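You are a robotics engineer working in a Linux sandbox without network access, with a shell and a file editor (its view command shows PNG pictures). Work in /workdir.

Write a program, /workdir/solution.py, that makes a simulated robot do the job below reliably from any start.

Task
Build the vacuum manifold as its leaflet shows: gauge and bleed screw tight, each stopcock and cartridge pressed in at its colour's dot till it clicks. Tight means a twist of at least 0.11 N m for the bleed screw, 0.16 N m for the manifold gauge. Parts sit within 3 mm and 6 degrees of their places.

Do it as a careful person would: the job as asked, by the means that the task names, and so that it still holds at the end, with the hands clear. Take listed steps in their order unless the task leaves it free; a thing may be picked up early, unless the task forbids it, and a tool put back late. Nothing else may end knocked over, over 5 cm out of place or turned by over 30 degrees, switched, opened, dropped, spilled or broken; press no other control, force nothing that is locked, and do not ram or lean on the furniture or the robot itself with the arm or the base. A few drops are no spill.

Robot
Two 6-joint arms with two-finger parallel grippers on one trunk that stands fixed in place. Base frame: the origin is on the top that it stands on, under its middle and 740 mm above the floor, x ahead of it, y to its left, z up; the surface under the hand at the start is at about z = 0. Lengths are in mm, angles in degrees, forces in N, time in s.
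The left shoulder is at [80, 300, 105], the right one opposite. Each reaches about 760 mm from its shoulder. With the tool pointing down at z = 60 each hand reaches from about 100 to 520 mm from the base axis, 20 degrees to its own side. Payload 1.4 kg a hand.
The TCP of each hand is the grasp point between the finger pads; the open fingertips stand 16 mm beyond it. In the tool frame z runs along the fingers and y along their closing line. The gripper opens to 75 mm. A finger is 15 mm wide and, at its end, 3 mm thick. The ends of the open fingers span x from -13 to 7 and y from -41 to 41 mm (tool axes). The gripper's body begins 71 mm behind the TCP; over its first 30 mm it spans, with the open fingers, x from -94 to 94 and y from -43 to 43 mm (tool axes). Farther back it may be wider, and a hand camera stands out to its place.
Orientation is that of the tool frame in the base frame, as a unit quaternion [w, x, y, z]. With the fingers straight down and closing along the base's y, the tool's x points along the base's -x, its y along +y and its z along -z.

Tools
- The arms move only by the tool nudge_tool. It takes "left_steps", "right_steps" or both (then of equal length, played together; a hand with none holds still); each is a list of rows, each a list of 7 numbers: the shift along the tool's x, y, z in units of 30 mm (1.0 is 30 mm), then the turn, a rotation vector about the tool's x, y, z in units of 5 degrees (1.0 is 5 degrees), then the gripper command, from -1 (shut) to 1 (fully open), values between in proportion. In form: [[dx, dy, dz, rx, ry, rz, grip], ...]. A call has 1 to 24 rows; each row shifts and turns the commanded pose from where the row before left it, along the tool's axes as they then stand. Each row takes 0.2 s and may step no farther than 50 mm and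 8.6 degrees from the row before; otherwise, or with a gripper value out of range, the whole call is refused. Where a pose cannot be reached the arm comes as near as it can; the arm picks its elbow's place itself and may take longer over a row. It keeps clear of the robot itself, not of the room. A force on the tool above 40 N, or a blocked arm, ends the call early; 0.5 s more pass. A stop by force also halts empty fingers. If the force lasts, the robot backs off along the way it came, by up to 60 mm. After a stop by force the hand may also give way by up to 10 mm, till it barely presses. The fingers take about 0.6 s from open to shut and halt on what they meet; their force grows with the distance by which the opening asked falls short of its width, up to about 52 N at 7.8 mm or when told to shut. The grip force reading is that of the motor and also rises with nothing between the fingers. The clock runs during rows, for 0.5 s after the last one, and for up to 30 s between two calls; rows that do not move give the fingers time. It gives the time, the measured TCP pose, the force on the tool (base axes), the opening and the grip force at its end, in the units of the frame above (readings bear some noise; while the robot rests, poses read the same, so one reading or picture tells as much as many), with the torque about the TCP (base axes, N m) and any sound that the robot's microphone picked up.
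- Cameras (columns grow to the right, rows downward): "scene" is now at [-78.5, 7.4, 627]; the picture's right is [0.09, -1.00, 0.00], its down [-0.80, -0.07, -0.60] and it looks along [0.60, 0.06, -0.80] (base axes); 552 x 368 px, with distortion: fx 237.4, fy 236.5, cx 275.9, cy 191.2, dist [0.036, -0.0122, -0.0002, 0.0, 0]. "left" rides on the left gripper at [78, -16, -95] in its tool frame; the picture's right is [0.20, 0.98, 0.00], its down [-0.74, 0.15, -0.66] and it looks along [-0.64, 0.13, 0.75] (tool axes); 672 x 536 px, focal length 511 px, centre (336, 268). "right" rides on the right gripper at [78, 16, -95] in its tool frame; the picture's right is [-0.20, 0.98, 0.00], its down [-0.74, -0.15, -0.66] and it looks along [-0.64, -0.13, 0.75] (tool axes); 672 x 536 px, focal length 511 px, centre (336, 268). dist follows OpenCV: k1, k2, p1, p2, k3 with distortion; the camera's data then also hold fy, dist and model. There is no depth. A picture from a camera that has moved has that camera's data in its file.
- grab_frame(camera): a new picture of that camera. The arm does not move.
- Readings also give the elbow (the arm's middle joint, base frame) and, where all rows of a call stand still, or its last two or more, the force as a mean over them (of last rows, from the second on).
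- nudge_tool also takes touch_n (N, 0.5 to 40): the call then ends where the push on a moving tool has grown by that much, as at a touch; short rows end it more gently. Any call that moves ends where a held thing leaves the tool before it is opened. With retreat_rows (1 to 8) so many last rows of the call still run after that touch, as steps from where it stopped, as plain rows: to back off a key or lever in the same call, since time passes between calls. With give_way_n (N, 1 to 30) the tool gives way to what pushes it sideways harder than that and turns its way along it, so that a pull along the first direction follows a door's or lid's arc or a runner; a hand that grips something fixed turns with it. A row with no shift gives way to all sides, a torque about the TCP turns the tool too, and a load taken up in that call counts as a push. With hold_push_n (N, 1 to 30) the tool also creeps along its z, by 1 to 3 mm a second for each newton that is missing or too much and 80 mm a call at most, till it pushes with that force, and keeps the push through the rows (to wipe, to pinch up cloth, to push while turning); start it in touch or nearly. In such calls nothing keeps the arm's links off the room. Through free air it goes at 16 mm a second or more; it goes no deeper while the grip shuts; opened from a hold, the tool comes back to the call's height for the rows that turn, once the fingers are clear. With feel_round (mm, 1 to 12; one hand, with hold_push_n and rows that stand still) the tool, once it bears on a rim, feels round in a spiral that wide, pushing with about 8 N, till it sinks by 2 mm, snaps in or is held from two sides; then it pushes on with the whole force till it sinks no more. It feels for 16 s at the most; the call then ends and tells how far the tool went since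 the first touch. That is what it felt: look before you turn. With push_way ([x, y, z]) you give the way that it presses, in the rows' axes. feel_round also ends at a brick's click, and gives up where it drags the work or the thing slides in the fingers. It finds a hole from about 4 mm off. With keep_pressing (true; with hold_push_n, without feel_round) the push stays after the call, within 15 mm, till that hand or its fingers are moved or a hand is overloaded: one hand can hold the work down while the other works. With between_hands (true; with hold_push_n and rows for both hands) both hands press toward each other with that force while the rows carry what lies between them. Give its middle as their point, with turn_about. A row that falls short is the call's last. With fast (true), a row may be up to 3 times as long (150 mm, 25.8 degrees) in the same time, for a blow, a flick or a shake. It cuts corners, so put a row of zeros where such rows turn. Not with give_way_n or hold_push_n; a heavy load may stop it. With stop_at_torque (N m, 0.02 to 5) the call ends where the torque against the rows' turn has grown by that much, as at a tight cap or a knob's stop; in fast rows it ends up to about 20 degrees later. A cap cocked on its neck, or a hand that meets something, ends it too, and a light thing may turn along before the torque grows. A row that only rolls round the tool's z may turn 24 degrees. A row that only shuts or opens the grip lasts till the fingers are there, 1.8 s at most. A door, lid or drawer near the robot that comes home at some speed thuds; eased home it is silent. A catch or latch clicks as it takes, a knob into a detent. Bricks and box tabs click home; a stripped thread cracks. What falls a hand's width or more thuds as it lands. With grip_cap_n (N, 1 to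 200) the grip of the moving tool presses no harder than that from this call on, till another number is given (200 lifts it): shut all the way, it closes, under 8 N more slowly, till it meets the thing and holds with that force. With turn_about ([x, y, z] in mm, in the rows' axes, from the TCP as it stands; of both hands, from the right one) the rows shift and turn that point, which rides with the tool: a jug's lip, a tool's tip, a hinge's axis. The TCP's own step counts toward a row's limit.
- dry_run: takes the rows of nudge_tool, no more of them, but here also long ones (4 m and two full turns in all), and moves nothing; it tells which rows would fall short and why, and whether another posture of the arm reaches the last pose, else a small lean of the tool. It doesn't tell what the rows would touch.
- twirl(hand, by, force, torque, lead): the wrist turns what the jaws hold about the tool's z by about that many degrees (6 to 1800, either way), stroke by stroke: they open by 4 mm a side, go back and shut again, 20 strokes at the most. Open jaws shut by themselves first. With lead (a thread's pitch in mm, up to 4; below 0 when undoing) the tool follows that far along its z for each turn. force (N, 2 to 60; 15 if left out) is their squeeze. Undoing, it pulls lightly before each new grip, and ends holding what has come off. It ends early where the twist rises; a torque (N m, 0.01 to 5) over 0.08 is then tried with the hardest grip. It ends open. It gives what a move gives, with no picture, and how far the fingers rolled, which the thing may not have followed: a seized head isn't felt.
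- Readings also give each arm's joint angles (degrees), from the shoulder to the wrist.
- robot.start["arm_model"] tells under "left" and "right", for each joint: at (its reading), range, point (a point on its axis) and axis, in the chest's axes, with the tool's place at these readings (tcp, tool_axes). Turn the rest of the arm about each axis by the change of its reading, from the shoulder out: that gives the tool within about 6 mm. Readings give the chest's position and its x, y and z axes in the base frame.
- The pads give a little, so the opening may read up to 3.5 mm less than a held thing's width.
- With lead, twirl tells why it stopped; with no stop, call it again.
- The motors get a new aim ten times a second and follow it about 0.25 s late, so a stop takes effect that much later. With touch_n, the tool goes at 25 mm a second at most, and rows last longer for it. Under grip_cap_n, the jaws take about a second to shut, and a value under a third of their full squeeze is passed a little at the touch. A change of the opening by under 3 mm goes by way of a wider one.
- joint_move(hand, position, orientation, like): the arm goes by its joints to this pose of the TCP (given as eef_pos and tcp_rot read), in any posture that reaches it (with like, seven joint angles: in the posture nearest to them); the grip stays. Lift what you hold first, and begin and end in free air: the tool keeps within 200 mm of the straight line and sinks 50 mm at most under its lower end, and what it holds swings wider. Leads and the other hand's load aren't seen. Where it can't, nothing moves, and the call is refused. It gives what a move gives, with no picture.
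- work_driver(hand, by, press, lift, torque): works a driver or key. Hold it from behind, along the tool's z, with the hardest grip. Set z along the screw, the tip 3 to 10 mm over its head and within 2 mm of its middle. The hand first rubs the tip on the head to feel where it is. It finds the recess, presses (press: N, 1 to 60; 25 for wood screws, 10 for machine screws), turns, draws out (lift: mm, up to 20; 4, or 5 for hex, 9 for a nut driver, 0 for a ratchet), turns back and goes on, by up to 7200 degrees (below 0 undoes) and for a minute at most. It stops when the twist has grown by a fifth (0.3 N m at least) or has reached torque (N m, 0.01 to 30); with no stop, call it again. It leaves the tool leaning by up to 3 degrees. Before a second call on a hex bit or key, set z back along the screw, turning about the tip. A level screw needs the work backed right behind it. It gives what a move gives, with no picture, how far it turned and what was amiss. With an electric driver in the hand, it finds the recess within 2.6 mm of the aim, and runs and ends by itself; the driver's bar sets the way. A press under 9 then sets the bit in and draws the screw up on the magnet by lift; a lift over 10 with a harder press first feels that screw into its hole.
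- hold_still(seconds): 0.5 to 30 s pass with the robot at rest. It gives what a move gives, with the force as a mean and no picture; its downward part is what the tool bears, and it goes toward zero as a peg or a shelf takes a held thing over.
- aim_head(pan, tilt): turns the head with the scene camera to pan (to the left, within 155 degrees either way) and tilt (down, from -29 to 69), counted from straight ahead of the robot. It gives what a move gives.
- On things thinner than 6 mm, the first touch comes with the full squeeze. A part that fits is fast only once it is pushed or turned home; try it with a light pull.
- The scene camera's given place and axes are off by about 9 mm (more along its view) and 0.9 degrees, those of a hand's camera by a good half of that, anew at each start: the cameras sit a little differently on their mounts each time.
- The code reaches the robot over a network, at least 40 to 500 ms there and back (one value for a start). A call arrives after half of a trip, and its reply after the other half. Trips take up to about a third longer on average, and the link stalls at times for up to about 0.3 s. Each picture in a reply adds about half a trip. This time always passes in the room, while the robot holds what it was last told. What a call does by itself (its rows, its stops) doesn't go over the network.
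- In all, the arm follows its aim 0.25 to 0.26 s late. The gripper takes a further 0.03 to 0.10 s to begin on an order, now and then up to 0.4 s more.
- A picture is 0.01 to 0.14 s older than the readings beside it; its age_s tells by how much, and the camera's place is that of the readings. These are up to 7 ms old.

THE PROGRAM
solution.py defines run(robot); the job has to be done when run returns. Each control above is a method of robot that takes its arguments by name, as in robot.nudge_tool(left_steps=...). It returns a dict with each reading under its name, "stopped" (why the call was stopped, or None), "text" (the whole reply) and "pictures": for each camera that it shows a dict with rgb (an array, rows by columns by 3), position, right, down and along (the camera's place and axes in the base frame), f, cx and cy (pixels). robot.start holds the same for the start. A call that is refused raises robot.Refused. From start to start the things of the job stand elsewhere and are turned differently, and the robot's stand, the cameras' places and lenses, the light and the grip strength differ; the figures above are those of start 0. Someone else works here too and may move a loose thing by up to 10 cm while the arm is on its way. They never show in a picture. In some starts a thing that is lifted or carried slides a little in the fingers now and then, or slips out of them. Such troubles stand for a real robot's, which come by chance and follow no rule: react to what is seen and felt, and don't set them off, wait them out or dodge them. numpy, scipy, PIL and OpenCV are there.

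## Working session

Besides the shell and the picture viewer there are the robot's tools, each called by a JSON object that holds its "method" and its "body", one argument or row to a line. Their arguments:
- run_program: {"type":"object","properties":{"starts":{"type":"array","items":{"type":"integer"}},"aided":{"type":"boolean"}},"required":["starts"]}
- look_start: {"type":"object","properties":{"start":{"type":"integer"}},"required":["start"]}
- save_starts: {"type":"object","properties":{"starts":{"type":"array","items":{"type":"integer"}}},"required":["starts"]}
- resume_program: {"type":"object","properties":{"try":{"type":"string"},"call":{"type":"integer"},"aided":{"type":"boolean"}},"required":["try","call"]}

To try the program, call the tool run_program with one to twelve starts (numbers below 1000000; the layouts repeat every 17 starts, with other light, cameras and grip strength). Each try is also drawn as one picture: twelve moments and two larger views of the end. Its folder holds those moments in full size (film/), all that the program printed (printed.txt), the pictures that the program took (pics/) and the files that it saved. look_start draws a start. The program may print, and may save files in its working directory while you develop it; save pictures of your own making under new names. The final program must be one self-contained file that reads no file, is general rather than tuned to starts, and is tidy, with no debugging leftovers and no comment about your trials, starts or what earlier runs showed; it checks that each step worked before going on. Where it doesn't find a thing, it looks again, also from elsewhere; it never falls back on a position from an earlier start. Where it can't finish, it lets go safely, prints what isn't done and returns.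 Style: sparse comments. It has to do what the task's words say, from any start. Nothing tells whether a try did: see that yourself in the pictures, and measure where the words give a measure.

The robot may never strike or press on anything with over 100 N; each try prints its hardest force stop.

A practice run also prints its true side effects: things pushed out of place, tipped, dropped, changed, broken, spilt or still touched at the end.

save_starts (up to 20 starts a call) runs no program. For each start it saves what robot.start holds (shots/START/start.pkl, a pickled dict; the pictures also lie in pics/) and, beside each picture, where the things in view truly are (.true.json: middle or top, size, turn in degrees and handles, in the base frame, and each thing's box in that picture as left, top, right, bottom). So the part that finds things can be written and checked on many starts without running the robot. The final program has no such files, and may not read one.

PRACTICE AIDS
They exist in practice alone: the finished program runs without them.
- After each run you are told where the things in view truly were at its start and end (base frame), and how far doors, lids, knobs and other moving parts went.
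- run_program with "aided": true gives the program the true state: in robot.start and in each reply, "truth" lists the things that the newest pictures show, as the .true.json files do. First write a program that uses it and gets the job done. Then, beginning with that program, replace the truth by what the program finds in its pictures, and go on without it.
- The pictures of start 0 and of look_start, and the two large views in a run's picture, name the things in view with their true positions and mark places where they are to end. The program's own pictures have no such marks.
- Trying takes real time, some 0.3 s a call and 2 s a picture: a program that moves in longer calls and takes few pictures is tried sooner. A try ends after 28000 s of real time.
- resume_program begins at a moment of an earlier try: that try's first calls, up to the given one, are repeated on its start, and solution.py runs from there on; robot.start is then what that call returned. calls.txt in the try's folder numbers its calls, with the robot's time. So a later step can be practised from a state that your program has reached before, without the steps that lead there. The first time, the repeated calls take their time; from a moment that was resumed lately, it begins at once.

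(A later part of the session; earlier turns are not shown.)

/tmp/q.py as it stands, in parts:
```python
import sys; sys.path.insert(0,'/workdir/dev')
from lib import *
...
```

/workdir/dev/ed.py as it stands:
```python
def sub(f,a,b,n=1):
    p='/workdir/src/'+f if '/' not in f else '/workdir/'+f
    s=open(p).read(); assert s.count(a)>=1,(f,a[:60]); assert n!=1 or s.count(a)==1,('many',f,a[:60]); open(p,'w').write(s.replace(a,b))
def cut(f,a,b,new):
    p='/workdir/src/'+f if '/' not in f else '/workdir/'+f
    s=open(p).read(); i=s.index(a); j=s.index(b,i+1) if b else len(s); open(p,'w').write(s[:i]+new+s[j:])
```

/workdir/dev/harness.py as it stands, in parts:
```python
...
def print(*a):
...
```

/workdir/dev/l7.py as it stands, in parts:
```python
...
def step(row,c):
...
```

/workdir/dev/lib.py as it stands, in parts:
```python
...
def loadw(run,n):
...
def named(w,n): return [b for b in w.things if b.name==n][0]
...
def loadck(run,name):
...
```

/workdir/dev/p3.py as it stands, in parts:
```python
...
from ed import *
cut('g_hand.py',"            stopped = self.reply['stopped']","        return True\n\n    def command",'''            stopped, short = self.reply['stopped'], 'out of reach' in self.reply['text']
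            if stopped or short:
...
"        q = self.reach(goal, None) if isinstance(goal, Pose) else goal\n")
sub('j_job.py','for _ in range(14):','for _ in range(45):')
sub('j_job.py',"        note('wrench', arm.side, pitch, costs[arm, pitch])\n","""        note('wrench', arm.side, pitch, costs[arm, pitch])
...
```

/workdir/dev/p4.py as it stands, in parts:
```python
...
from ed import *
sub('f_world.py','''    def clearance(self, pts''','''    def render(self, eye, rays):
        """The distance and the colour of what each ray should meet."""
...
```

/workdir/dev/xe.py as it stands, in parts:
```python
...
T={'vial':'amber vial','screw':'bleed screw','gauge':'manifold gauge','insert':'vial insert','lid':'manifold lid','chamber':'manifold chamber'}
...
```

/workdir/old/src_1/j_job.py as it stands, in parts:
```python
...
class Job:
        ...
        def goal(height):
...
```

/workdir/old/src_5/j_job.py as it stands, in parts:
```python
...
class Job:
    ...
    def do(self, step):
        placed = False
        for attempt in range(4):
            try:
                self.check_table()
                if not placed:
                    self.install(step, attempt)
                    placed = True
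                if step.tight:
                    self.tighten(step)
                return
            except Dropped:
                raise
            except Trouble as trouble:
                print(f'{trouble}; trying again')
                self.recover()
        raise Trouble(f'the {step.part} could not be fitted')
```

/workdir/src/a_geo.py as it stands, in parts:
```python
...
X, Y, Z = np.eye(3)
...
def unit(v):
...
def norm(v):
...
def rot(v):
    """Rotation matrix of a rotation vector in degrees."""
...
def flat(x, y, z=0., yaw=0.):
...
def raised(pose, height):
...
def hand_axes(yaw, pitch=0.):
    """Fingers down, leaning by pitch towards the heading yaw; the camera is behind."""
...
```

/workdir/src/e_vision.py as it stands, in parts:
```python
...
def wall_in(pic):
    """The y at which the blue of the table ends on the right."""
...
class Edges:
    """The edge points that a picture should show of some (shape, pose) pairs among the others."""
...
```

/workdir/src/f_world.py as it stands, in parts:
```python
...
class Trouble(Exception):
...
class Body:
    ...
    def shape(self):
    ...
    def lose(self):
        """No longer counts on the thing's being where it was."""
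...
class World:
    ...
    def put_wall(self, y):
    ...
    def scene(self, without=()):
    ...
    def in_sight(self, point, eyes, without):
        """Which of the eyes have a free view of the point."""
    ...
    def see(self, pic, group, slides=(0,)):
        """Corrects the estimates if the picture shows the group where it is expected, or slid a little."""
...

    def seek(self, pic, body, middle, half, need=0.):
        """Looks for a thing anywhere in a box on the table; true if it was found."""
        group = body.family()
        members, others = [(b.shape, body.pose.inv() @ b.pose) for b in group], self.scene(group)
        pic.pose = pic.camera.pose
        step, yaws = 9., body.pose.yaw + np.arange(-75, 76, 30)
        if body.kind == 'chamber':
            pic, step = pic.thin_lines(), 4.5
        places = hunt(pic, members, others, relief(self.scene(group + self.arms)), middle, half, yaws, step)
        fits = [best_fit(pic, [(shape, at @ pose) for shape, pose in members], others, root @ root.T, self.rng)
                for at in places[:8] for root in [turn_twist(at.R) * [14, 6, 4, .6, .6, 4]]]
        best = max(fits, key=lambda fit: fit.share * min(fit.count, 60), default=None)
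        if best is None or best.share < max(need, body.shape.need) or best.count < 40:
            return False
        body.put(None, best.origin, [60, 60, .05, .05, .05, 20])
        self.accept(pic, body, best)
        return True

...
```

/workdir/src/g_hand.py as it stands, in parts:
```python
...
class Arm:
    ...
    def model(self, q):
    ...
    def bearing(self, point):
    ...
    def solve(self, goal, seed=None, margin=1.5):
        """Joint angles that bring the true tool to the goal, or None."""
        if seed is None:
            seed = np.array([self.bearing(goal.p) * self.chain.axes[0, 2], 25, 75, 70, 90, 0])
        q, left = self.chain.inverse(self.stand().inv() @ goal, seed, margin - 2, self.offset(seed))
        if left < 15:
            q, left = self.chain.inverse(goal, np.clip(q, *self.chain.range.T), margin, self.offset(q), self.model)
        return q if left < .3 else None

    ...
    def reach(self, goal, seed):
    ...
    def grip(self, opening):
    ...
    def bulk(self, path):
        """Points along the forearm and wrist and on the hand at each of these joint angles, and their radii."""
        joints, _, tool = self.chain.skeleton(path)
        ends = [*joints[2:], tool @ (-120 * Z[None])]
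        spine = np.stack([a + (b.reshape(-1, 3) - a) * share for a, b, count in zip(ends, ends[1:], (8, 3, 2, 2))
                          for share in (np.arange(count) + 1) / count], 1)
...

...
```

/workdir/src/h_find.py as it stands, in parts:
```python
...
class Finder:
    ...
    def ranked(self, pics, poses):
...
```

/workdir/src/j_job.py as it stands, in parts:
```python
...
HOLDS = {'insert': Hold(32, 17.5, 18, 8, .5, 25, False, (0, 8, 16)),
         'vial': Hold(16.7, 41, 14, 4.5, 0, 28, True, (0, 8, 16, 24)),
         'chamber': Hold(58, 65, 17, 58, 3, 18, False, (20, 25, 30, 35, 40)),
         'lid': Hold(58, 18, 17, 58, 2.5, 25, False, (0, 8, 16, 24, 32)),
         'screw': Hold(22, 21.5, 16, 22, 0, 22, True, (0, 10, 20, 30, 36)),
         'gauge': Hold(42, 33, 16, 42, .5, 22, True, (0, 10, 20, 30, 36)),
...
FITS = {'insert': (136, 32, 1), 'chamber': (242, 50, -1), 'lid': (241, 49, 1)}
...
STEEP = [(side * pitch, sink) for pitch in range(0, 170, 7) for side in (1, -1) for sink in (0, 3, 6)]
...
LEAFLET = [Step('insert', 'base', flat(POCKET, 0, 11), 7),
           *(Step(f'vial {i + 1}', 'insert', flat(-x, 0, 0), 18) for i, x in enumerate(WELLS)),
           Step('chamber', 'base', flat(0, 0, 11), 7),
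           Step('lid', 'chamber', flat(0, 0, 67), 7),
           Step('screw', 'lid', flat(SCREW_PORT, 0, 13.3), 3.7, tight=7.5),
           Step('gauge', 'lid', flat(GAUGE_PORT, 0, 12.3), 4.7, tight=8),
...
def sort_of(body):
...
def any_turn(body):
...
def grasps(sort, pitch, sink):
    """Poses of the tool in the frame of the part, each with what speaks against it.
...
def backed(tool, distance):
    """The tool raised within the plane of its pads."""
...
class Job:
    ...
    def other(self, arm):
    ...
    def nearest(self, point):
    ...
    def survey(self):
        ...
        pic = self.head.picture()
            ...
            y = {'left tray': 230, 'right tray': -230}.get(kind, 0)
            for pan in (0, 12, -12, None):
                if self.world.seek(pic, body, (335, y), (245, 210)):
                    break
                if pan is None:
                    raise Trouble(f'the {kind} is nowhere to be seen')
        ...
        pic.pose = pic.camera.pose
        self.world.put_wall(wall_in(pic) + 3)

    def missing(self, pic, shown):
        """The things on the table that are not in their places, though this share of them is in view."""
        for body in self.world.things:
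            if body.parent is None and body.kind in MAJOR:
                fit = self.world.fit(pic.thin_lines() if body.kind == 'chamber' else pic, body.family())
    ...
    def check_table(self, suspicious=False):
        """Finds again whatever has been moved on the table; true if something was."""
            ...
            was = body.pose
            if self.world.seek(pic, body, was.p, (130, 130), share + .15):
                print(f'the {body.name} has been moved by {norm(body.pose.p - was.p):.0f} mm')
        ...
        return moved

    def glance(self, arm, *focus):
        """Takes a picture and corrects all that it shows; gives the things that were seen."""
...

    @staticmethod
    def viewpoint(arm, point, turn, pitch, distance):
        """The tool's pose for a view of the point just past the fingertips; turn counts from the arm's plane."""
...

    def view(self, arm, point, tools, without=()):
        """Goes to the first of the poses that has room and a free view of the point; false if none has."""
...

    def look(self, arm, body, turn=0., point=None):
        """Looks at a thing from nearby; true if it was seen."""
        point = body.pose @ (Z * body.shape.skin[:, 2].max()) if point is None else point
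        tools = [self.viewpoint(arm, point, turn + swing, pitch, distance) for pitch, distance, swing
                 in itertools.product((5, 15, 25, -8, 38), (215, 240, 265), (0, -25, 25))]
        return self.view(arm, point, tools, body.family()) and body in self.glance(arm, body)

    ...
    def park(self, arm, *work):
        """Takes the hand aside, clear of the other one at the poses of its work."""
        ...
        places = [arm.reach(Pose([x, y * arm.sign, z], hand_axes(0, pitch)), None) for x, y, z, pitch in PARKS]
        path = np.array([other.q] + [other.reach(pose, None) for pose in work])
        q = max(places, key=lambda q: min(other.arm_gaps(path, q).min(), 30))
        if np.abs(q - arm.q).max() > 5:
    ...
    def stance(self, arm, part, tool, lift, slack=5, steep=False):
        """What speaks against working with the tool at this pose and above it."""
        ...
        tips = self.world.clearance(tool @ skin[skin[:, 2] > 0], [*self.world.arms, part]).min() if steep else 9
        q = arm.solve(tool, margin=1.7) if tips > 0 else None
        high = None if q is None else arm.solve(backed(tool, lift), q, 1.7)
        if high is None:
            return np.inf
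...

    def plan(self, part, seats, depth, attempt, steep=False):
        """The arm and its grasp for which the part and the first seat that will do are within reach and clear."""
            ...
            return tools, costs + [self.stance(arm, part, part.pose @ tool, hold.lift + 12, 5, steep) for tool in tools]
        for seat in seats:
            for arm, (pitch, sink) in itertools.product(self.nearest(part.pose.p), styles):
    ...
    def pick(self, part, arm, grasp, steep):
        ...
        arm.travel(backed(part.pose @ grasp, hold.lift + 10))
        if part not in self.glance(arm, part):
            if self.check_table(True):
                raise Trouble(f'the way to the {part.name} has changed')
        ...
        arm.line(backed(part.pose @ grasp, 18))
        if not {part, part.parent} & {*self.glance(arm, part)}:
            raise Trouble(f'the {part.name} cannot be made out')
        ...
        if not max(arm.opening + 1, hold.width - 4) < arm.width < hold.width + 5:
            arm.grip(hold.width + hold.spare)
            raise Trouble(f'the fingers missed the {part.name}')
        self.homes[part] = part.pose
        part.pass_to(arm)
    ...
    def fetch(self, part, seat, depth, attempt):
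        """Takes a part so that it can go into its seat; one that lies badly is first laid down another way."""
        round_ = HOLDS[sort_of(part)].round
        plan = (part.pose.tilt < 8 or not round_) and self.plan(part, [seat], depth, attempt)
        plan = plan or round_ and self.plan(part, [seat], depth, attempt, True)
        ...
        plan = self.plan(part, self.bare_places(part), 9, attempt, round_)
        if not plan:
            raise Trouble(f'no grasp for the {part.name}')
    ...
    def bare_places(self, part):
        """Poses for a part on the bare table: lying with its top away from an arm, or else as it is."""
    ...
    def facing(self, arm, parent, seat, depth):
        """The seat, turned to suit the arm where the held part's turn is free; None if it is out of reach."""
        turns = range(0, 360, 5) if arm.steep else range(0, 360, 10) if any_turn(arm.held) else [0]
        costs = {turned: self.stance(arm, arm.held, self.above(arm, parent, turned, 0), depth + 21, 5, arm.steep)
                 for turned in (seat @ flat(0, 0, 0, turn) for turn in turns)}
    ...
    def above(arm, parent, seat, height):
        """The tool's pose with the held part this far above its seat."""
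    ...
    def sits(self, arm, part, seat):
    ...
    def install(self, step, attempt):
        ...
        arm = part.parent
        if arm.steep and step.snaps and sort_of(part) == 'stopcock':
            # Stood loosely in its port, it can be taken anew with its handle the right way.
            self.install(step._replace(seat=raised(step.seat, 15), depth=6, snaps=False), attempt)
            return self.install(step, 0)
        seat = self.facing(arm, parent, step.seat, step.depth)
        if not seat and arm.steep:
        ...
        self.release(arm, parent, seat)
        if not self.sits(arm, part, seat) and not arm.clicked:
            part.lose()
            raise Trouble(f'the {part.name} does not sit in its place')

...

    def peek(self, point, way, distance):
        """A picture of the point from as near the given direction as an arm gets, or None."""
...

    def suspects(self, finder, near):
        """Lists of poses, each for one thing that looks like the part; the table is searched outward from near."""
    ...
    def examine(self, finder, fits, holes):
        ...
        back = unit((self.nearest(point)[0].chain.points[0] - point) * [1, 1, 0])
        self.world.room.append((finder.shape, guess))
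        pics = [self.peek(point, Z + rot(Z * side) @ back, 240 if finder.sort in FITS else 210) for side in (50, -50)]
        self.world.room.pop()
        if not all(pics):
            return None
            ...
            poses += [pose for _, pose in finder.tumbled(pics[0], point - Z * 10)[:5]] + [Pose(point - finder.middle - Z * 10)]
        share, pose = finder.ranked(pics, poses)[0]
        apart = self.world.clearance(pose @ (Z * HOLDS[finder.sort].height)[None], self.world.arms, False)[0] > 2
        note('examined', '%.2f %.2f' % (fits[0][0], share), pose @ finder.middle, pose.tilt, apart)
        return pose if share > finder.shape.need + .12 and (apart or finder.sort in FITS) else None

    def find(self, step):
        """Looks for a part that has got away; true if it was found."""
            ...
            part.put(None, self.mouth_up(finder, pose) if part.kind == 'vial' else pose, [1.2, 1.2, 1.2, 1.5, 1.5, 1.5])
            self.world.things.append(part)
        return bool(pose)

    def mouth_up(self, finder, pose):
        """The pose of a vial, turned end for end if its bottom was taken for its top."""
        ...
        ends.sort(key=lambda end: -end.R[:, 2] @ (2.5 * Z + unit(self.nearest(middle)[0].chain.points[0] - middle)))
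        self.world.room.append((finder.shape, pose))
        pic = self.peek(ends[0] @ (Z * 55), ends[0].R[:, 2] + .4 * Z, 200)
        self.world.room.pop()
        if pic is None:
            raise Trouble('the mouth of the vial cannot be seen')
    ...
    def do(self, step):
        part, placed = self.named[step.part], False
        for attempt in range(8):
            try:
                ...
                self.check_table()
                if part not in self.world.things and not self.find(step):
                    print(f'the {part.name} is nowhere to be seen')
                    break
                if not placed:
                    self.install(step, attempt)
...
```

```bash
cd /workdir; cat > /tmp/p.py <<'E'
import sys; sys.path.insert(0,'/workdir/dev')
from ed import *
sub('g_hand.py','''        """Points along the forearm and wrist and on the hand at each of these joint angles, and their radii."""''','''        """Points along the arm and on the hand at each of these joint angles, and their radii."""''')
sub('g_hand.py','ends = [*joints[2:], tool @ (-120 * Z[None])]','ends = [joints[0] * [1, 1, 0], *joints[1:], tool @ (-120 * Z[None])]')
sub('g_hand.py','(8, 3, 2, 2)','(3, 6, 8, 3, 2, 2)')
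E
python /tmp/p.py; python /tmp/q.py | tail -5 | cut -c1-50; cat > /tmp/q2.py <<'E'
import sys; sys.path.insert(0,'/workdir/dev')
from lib import *
job=loadck('020_start39','red_stopcock')
for n in (696,775):
    w,pic=loadw('020_start39',n); job.world=w; job.left,job.right=w.arms; job.named={b.name:b for b in w.things}
    arm=job.right; part=arm.held; w.see(pic,[part],(0,3)); step=[s for s in LEAFLET if s.part==part.name][0]; parent=job.named['lid']
    seat=job.facing(arm,parent,raised(step.seat,15),6)
    if seat is None: print('none'); continue
    for h in (0,13,26):
        g=job.above(arm,parent,seat,h); q=arm.solve(job.above(arm,parent,seat,0),margin=1.7); print(h,g.p,arm.solve(g,None,1.),arm.solve(g,q,1.))
    print(arm.chain.range.T)
E
python /tmp/q2.py
```

```text
019_start19 424 other left_ gap 4 L [ 79.  44.  45
020_start36 273 other right gap -10 L [  1. -12.  
020_start36 411 other right gap -18 L [  1. -12.  
020_start39 594 other right gap -15 L [ -4. -12.  
020_start39 596 body right gap -17 L [ -4. -12.  9
0 [304.05 128.21 143.31] [ 81.44  43.62  71.59  59.53 158.75 -96.65] [ 81.44  43.62  71.59  59.52 158.75 -96.66]
13 [304.05 128.21 156.31] None [ 81.42  42.99  69.68  62.03 158.75 -96.69]
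26 [304.05 128.21 169.31] None [ 81.41  42.51  67.53  64.62 158.75 -96.73]
[[-148.  -88.    2.  -88.    2. -118.]
 [ 173.  118.  175.   88.  178.  118.]]
0 [306.65 126.82 142.28] [  79.74   35.14   78.96   51.47  146.4  -107.81] [  79.74   35.14   78.96   51.47  146.4  -107.81]
13 [306.65 126.82 155.28] None [  79.72   34.64   76.79   54.12  146.4  -107.84]
26 [306.65 126.82 168.28] None [  79.7    34.27   74.41   56.85  146.39 -107.87]
[[-148.  -88.    2.  -88.    2. -118.]
 [ 173.  118.  175.   88.  178.  118.]]
```

```bash
cd /workdir; cat > /tmp/q3.py <<'E'
import sys; sys.path.insert(0,'/workdir/dev')
from lib import *
w,pic=loadw('020_start39',696)
for a in w.arms: print(a.chain.at,a.chain.axes.round(2).tolist(),a.chain.points.round().tolist(),a.chain.tool.p)
rng=np.random.default_rng(0)
def seed2(self,goal):
    heading = self.bearing(goal @ (-200 * Z))
    wrist = Rotation.from_matrix(rot(-Z * heading) @ goal.R @ np.diag([-1, 1, -1])).as_euler('YXZ', degrees=True)
    return np.array([0, 25, 75, 80, 90, 0]) + np.r_[heading, 0, 0, wrist] * self.chain.axes[range(6), [2, 1, 1, 1, 0, 2]].round()
for a in w.arms:
    ok=np.zeros(2); T=np.zeros(2); n=0
    while n<400:
        q=rng.uniform([-50,-20,30,-10,15,-115],[90,70,130,86,165,115]); g=a.model(q)
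        if g.R[2,2]>-.1 or g.p[2]<10 or g.p[0]<100: continue
        n+=1
        for i in range(2):
            t=time.time(); r=a.solve(g,seed2(a,g) if i else None,1.); T[i]+=time.time()-t; ok[i]+=r is not None and norm(r-q)<1
    print(ok/n,T)
E
python /tmp/q3.py
```

```text
[ 0.53 25.33 76.48 79.04 89.46  0.63] [[0.0, 0.0, -1.0], [0.01, 1.0, 0.0], [0.01, 1.0, 0.0], [0.01, 1.0, 0.0], [1.0, -0.01, -0.01], [0.01, 0.01, 1.0]] [[60.0, 300.0, 64.0], [80.0, 300.0, 105.0], [193.0, 299.0, 344.0], [445.0, 296.0, 352.0], [483.0, 296.0, 278.0], [443.0, 296.0, 243.0]] [397.5 294.8 112.7]
[ 0.55 26.32 73.82 81.83 89.45  0.59] [[0.0, 0.0, 1.0], [-0.01, 1.0, 0.0], [-0.01, 1.0, 0.0], [-0.01, 1.0, 0.0], [-1.0, -0.01, 0.03], [-0.03, 0.01, -1.0]] [[60.0, -300.0, 64.0], [80.0, -300.0, 105.0], [197.0, -299.0, 342.0], [449.0, -296.0, 358.0], [486.0, -296.0, 282.0], [445.0, -296.0, 248.0]] [ 396.5 -294.7  118.9]
[0.97 1.  ] [2.26 2.06]
[0.98 1.  ] [2.12 1.89]
```

```bash
cd /workdir; cat > /tmp/p.py <<'E'
import sys; sys.path.insert(0,'/workdir/dev')
from ed import *
sub('g_hand.py','''            seed = np.array([self.bearing(goal.p) * self.chain.axes[0, 2], 25, 75, 70, 90, 0])
''','''            heading = self.bearing(goal @ (-200 * Z))
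            wrist = Rotation.from_matrix(rot(-Z * heading) @ goal.R @ hand_axes(0)).as_euler('YXZ', degrees=True)
            seed = np.r_[heading, 0, 0, wrist] * self.chain.axes[range(6), [2, 1, 1, 1, 0, 2]].round() + [0, 25, 75, 80, 90, 0]
''')
sub('f_world.py','def seek(self, pic, body, middle, half, need=0.):','def seek(self, pic, body, middle, half, need):')
sub('f_world.py','best.share < max(need, body.shape.need) or','best.share < need or')
cut('j_job.py','''            for pan in (0, 12, -12, None):''','''                if pan is None''','''            for i, pan in enumerate((0, 12, -12, None)):
                if self.world.seek(pic, body, (335, y), (245, 210), body.shape.need - .04 * i):
                    break
''')
sub('j_job.py','''        self.world.put_wall(wall_in(pic) + 3)
''','''        self.world.put_wall(wall_in(pic) + 3)
        # The clear chamber shows poorly from afar.
        chamber = self.named['chamber']
        if not any(self.look(arm, chamber, 25 * -arm.sign) for arm in self.nearest(chamber.pose.p)):
            chamber.lose()
''')
sub('j_job.py','was.p, (130, 130), share + .15)','was.p, (130, 130), max(share + .15, body.shape.need))')
sub('j_job.py','''    def look(self, arm, body, turn=0., point=None):
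        """Looks at a thing from nearby; true if it was seen."""
        point = body.pose @ (Z * body.shape.skin[:, 2].max()) if point is None else point
        tools = [self.viewpoint(arm, point, turn + swing, pitch, distance) for pitch, distance, swing
                 in itertools.product((5, 15, 25, -8, 38), (215, 240, 265), (0, -25, 25))]
''','''    def look(self, arm, body, turn=0.):
        """Looks at a thing from nearby; true if it was seen."""
        point = body.pose @ (Z * body.shape.skin[:, 2].max())
        tools = [self.viewpoint(arm, point, turn + swing, pitch, distance) for pitch, distance, swing
                 in itertools.product((5, 15, 25, -8, 38), (215, 240, 265), (0, -25, 25))]
        self.park(self.other(arm))
''')
sub('j_job.py','''        path = np.array([other.q] + [other.reach(pose, None) for pose in work])
''','''        path = np.array([other.q] + [q for q in map(other.solve, work) if q is not None])
''')
# planning for parts that have fallen
cut('j_job.py','    def plan(self','        for seat in seats:','''    def plan(self, part, seats, depth, attempt, fallen=False):
        """The arm and its grasp for which the part and the first seat that will do are within reach and clear."""
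        sort, best = sort_of(part), (np.inf,)
        hold, steep = HOLDS[sort], fallen and sort not in FITS
        styles = STEEP if steep else [(pitch, None) for pitch in (range(-14, 64, 7) if fallen else hold.pitches)]
        free = steep or any_turn(part)

        @lru_cache(None)
        def choices(arm, pitch, sink):
            tools, costs = zip(*grasps(sort, pitch, sink))
            costs = costs + self.world.rng.uniform(0, 6 * min(attempt, 3), len(costs))
            if steep:
                eyes = np.array([backed(part.pose @ tool, 18) @ arm.camera.local.p for tool in tools])
                costs += 25 * ~self.world.in_sight(part.pose @ (Z * hold.height), eyes, [*self.world.arms, part])
            return tools, costs + [self.stance(arm, part, part.pose @ tool, hold.lift + 12, 5, steep) for tool in tools]
''')
cut('j_job.py',"        round_ = HOLDS[sort_of(part)].round\n        plan =","        if not plan:",'''        plan = part.pose.tilt < 8 and self.plan(part, [seat], depth, attempt) or self.plan(part, [seat], depth, attempt, True)
        if plan:
            return self.pick(part, *plan)
        plan = self.plan(part, self.bare_places(part), 9, attempt, True)
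''')
cut('j_job.py',"        if part not in self.glance(arm, part):\n            if self.check_table(True)","            if self.check_table(True)",'''        if part not in self.glance(arm, part) and not self.hidden(arm, part):
''')
sub('j_job.py',"if not {part, part.parent} & {*self.glance(arm, part)}:","if not {part, part.parent} & {*self.glance(arm, part)} and not self.hidden(arm, part):")
sub('j_job.py','''            arm.grip(hold.width + hold.spare)
            raise Trouble(f'the fingers missed''','''            arm.grip(hold.width + hold.spare)
            part.lose()
            raise Trouble(f'the fingers missed''')
sub('j_job.py','''    @staticmethod
    def viewpoint(''','''    def hidden(self, arm, part):
        """Whether other things hide a stray part from the hand's camera."""
        shown, whole = (Edges(arm.latest, [(part.shape, part.pose)], others).n for others in (self.world.scene([part]), []))
        return part.parent is None and shown < .45 * whole

    @staticmethod
    def viewpoint(''')
sub('j_job.py','''        if arm.steep and step.snaps and sort_of(part) == 'stopcock':
            # Stood loosely in its port, it can be taken anew with its handle the right way.
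            self.install(step._replace(seat=raised(step.seat, 15), depth=6, snaps=False), attempt)
            return self.install(step, 0)
''','''        # Stood loosely in its port, a stopcock that had fallen over can be taken anew with its handle the right way.
        loosely = arm.steep and sort_of(part) == 'stopcock'
        if loosely:
            step = step._replace(seat=raised(step.seat, 13), depth=8, snaps=False)
''')
sub('j_job.py',"        if not self.sits(arm, part, seat) and not arm.clicked:\n            part.lose()\n            raise Trouble(f'the {part.name} does not sit in its place')",
"        if loosely or not self.sits(arm, part, seat) and not arm.clicked:\n            part.lose()\n            raise Trouble(f'the {part.name} does not sit in its place yet')")
cut('j_job.py','    def peek(','    def suspects(','''    def peek(self, point, way, distance, before=None):
        """A picture of the point from as near a direction as an arm gets, and apart from a picture before; or None."""
        views = []
        for i, arm in enumerate(self.nearest(point)):
            for turn, pitch, more in itertools.product(range(-100, 101, 20), (-20, -8, 5, 15, 25, 38), (0, 40)):
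                tool = self.viewpoint(arm, point, turn, pitch, distance + more)
                sight = unit(tool @ arm.camera.local.p - point)
                alike = 10 * max(sight @ unit(before.pose.p - point) - .88, 0) if before else 0
                views.append((sight @ unit(way) - alike - .15 * i - more / 1000, arm, tool))
        for _, arm, tool in sorted(views, key=lambda view: -view[0]):
            if arm.solve(tool) is not None:
                with contextlib.suppress(Blocked):
                    self.park(self.other(arm), tool)
                    if self.view(arm, point, [tool]):
                        self.glance(arm)
                        arm.latest.pose, arm.latest.others = arm.camera.pose, self.world.scene()
                        return arm.latest

    @contextlib.contextmanager
    def sparing(self, shape, pose):
        """Keeps the arms off a thing that is not yet known."""
        self.world.room.append((shape, pose))
        try:
            yield
        finally:
            self.world.room.pop()

''')
cut('j_job.py','''        self.world.room.append((finder.shape, guess))''','''        if not all(pics)''','''        ways, distance = [Z + rot(Z * side) @ back for side in (50, -50)], 210
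        if finder.sort in FITS:
            ways, distance = [rise * Z + guess.R[:, 1] * np.sign(guess.R[:, 1] @ back) for rise in (.9, 4)], 250
        with self.sparing(finder.shape, guess):
            pics = [self.peek(point, ways[0], distance)]
            pics.append(pics[0] and self.peek(point, ways[1], distance, pics[0]))
''')
sub('j_job.py','''        share, pose = finder.ranked(pics, poses)[0]
''','''        share, pose = finder.ranked(pics, poses)[0]
        if finder.sort == 'stopcock':
            share, pose = finder.ranked(pics, [pose @ flat(0, 0, 0, spin) for spin in range(0, 360, 30)])[0]
''')
sub('j_job.py','''        self.world.room.append((finder.shape, pose))
        pic = self.peek(ends[0] @ (Z * 55), ends[0].R[:, 2] + .4 * Z, 200)
        self.world.room.pop()
''','''        with self.sparing(finder.shape, pose):
            pic = self.peek(ends[0] @ (Z * 55), ends[0].R[:, 2] + .4 * Z, 200)
''')
cut('j_job.py','''                if part not in self.world.things and not self.find''','''                if not placed''','''                if not all(self.named[other.part] in self.world.things or self.find(other) for other in LEAFLET):
                    break
''')
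sub('j_job.py',"        part, placed = self.named[step.part], False\n","        placed = False\n")
sub('j_job.py','''            self.world.things.append(part)
        return bool(pose)''','''            self.world.things.append(part)
        else:
            print(f'the {part.name} is nowhere to be seen')
        return bool(pose)''')
E
python /tmp/p.py; cat dev/dry.py dev/dry2.py; grep -n "look(" src/*.py
```

```text
import sys,traceback; sys.path.insert(0,'/workdir/dev')
from s6 import *
import lib
out=[]
lib.note=lambda *a: (out.append(a), print("     ",*a) if a[0]=="route" and os.environ.get("V") else 0)
import os
def send(s,rows,**k):
    s.moved_to(np.clip(s.aim-s.way*LAG-s.carrying(s.aim),*s.chain.range.T)); s.clicked|=bool(s.held and sort_of(s.held) in('stopcock','cartridge') and s.held.pose.p[2]<(65 if 'stopc' in s.held.kind else 113.5) and len(rows)==5)
    w=s.job.wanted if s.opening<s.job.wanted else s.opening
    s.reply={**s.reply,s.side+'_wrist_torque':np.array([0,0,.4])}
    s.width=w; s.job.calls+=1+len(rows)//25
    return not k
Arm.send=send; Arm.restate=lambda s:None; Arm.picture=lambda s:None
Arm.twist=lambda s,t:0
_carry=Job.carry
if os.environ.get('W'): Job.carry=lambda s,a,b,c,d,e:_carry(s,a,b,c,d,True)
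_pick=Job.pick
def pick(s,part,arm,grasp,steep):
    s.wanted=HOLDS[sort_of(part)].width; s.line.append('%s:%s%d'%(''.join(w[:2] if len(part.name.split())==1 else w[0] for w in part.name.split()),arm.side[0]+'!'*steep+'f'*bool(grasp.R[2,0]>.01),np.arccos(-grasp.R[2,2])/DEG+.5)); _pick(s,part,arm,grasp,steep)
Job.pick=pick
Job.glance=lambda s,arm,*f:list(s.world.things)
Job.check_table=lambda s,*a:None
_watch=Job.watch
def watch(s,*a):
    r=_watch(s,*a)
    if not r: s.line.append('NOWATCH')
    return r
Job.watch=watch
WALLS=[-464,-474,-418,-432,-486,-456,-442,-478,-474,-502,-448,-448,-470,-422,-488,-422,-438]
def placed(s,seed=0):
    st=pickle.load(open(f'shots/{s}/start.pkl','rb')); job=Job(Fake(st)); job.line=[]; job.wanted=0; job.calls=0
    P=truth_poses(json.load(open(f'shots/{s}/pics/000_scene.true.json'))['things'])
    for k in MAJOR: job.stock(k).local=P[k]
    job.world.put_wall(WALLS[s]+3); rng=np.random.default_rng(seed+s)
    for arm in job.world.arms:
        arm.job=job; arm.correct(rng.multivariate_normal(np.zeros(36),job.world.cov[arm.slot,arm.slot]))
    job.world.cov*=1e-4
    return job
if __name__=='__main__':
  for s in eval(sys.argv[1]):
    job=placed(s,int(sys.argv[2]) if sys.argv[2:] else 0); t=time.time(); lib.print=lambda *a: job.line.append('<<%s>>'%a[0])
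    try:
        for arm in job.world.arms: job.park(arm)
        for step in LEAFLET: job.do(step)
        for arm in job.world.arms: job.park(arm)
    except Trouble as e: job.line.append('ENDED %s'%e)
    except Exception: traceback.print_exc()
    print(s,'%.0fs'%(time.time()-t),job.calls,' '.join(job.line),flush=True)
import sys; sys.path.insert(0,'/workdir/dev')
from dry import *
def find(s,step):
    p=s.named[step.part]; p.put(None,p.pose,np.zeros(6)); s.world.things.append(p); return True
Job.find=find
def lying(job,part,rng,kind):
    seat=job.named['base'].pose.p
    for _ in range(500):
        xy=part.pose.p+(seat-part.pose.p)*rng.uniform(0,1.2)+rng.normal(size=3)*45
        R=rot(Z*rng.uniform(0,360))@rot(Y*kind)@rot(Z*(rng.choice([20,160]) if 'stopc' in part.kind else 0))
        pts=part.shape.skin@R.T; pose=Pose([xy[0],xy[1],-pts[:,2].min()],R)
        q=pose@part.shape.skin; q[:,2]=9
        g=job.world.clearance(q,[part,*job.world.arms]).min()
        if g>1: return pose,g
rng=np.random.default_rng(int(sys.argv[2]))
for s in eval(sys.argv[1]):
    job=placed(s); lib.print=lambda *a: job.line.append('<<%s>>'%a[0][:-14])
    for arm in job.world.arms: job.park(arm)
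    picks={LEAFLET[i].part for i in (rng.integers(1,5),7,8,rng.integers(9,13),rng.integers(13,17))}
    for step in LEAFLET:
        part=job.named[step.part]
        if step.part in picks:
            tilt={'vial':90,'stopcock':90,'cartridge':87}.get(sort_of(part)) or rng.choice([52,52,90,180])
            j=copy.deepcopy(job); j.line=job.line=[]; p=j.named[step.part]; pose,g=lying(j,p,rng,tilt); p.put(None,pose,np.zeros(6)); t=time.time()
            _t=Job.tighten; Job.tighten=lambda *a:0; _p=Job.plan; fails=[0]
            def plan(*a,**k):
                if sum('no grasp' in l for l in j.line)>0: return ()
                return _p(*a,**k)
            Job.plan=plan
            try: j.do(step); r='ok'
            except Trouble as e: r='FAIL'
            except Exception: traceback.print_exc(); r='EXC'
            Job.tighten=_t; Job.plan=_p
            print(s,r,step.part,tilt,pose.p[:2].round(),'az %.0f gap %.0f'%(np.arctan2(*pose.R[1::-1,2])/DEG,g),'%.0fs'%(time.time()-t),' '.join(j.line[:5]),flush=True)
        part.put(job.named[step.parent],step.seat if not step.tight else Pose([*step.seat.p[:2],step.tight]),np.zeros(6))
src/j_job.py:119:                self.look(arm, self.named[kind], turn * arm.sign)
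src/j_job.py:125:        if not any(self.look(arm, chamber, 25 * -arm.sign) for arm in self.nearest(chamber.pose.p)):
src/j_job.py:195:    def look(self, arm, body, turn=0.):
src/j_job.py:280:            if not self.look(arm, part):
src/j_job.py:468:            seen = self.look(arm, part) or self.look(arm, part, 40 * arm.sign)
```

```bash
cd /workdir; cat > /tmp/p.py <<'E'
import sys; sys.path.insert(0,'/workdir/dev')
from ed import *
sub('j_job.py','''        q = arm.solve(tool, margin=1.7) if tips > 0 else None
        high = None if q is None else arm.solve(backed(tool, lift), q, 1.7)
''','''        margin = .4 * slack if steep else 1.7
        q = arm.solve(tool, margin=margin) if tips > 0 else None
        high = None if q is None else arm.solve(backed(tool, lift), q, margin)
''')
sub('j_job.py','depth + 21, 5, arm.steep)','depth + 21, 5 + 2 * arm.steep, arm.steep)')
sub('dev/dry.py',"Job.check_table=lambda s,*a:None","Job.check_table=lambda s,*a:None")
E
python /tmp/p.py; (OMP_NUM_THREADS=1 timeout 560 python dev/dry.py "[0,2,5,11,15,16]" > /tmp/a.txt 2>&1 &) ; OMP_NUM_THREADS=1 timeout 560 python dev/dry2.py "[1,5,8]" 3 > /tmp/b.txt 2>&1; cat /tmp/a.txt /tmp/b.txt
```

```text
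0 73s 264 in:l0 v1:l8 v2:l8 v3:l0 v4:l0 ch:l30 li:r8 sc:l20 ga:l30 rs:r20 ys:r20 gs:r10 bs:r10 rc:r20 yc:r20 gc:r20 bc:r20
2 74s 271 in:l0 v1:l0 v2:l0 v3:l0 v4:l0 ch:l25 li:l8 sc:l10 ga:l20 rs:r28 ys:l28 gs:r20 bs:r20 rc:r28 yc:r28 gc:l28 bc:r20
5 70s 268 in:l0 v1:l0 v2:l0 v3:l0 v4:l0 ch:r30 li:l8 sc:l10 ga:l20 rs:r35 ys:r28 gs:r20 bs:r20 rc:r28 yc:r28 gc:r28 bc:r20
11 81s 265 in:r0 v1:l0 v2:l0 v3:l0 v4:l0 ch:r20 li:r8 sc:l10 ga:l20 rs:r28 ys:r28 gs:r20 bs:r20 rc:r28 yc:r28 gc:r28 bc:r20
1 ok vial 4 90 [288. 108.] az 170 gap 9 15s v4:r!49
1 ok screw 52 [243. -83.] az -114 gap 1 11s sc:l!42
1 ok gauge 52 [294.  90.] az 105 gap 6 26s ga:r!49
1 FAIL red stopcock 90 [ 295. -199.] az -135 gap 9 12s <<no grasp for the red stopcock>> <<no grasp for the red stopcock>> <<no grasp for the red stopcock>> <<no grasp for the red stopcock>> <<no grasp for the red stopcock>>
1 FAIL red cartridge 87 [ 242. -190.] az -51 gap 3 18s <<no grasp for the red cartridge>> <<no grasp for the red cartridge>> <<no grasp for the red cartridge>> <<no grasp for the red cartridge>> <<no grasp for the red cartridge>>
5 ok vial 2 90 [390. 164.] az 77 gap 9 11s v2:l!63
5 ok screw 52 [266.  89.] az 133 gap 3 13s sc:r!35
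5 ok gauge 52 [266. 180.] az 126 gap 8 16s ga:l!f21
5 ok red stopcock 90 [ 392. -222.] az -28 gap 8 13s rs:r!84 <<the red stopcock does not sit in its place yet>> rs:l10
5 ok red cartridge 87 [200. -20.] az -92 gap 9 15s rc:l!84
8 ok vial 1 90 [359. 145.] az 159 gap 9 24s v1:r!f98 <<the vial 1 had to be laid down another way>> v1:r!63
8 ok screw 180 [215. 134.] az 81 gap 9 94s sc:l!140 <<the screw had to be laid down another way>> sc:r!f63
8 ok gauge 90 [235.  22.] az -166 gap 9 22s ga:l!70
8 ok blue stopcock 90 [373. -52.] az 58 gap 9 19s bs:l!56 <<the blue stopcock does not sit in its place yet>> bs:r20
8 ok blue cartridge 87 [411. -95.] az 0 gap 9 37s bc:r!98 <<the blue cartridge had to be laid down another way>> bc:r!84
```

```bash
cd /workdir; cat /tmp/a.txt | tail -2; python dev/build.py; OMP_NUM_THREADS=1 timeout 500 python dev/smoke.py 30 2>&1 | tail -5; df -h /workdir | tail -1; du -sh runs
```

```text
5 70s 268 in:l0 v1:l0 v2:l0 v3:l0 v4:l0 ch:r30 li:l8 sc:l10 ga:l20 rs:r35 ys:r28 gs:r20 bs:r20 rc:r28 yc:r28 gc:r28 bc:r20
11 81s 265 in:r0 v1:l0 v2:l0 v3:l0 v4:l0 ch:r20 li:r8 sc:l10 ga:l20 rs:r28 ys:r28 gs:r20 bs:r20 rc:r28 yc:r28 gc:r28 bc:r20
smoke ok
/dev/vda        252G   20G   62G  25% /
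18G	runs
```

```bash
cd /workdir; sleep 45; cat /tmp/a.txt | tail -3; pgrep -f dry.py
```

```text
11 81s 265 in:r0 v1:l0 v2:l0 v3:l0 v4:l0 ch:r20 li:r8 sc:l10 ga:l20 rs:r28 ys:r28 gs:r20 bs:r20 rc:r28 yc:r28 gc:r28 bc:r20
15 84s 266 in:l0 v1:l0 v2:l0 v3:l0 v4:l0 ch:l20 li:l0 sc:l10 ga:l20 rs:r35 ys:r20 gs:r28 bs:r20 rc:r28 yc:r28 gc:r28 bc:r28
16 72s 267 in:l0 v1:l0 v2:l0 v3:l0 v4:l0 ch:l20 li:l8 sc:l10 ga:l20 rs:r35 ys:r20 gs:r28 bs:r20 rc:r35 yc:r28 gc:r28 bc:r28
```

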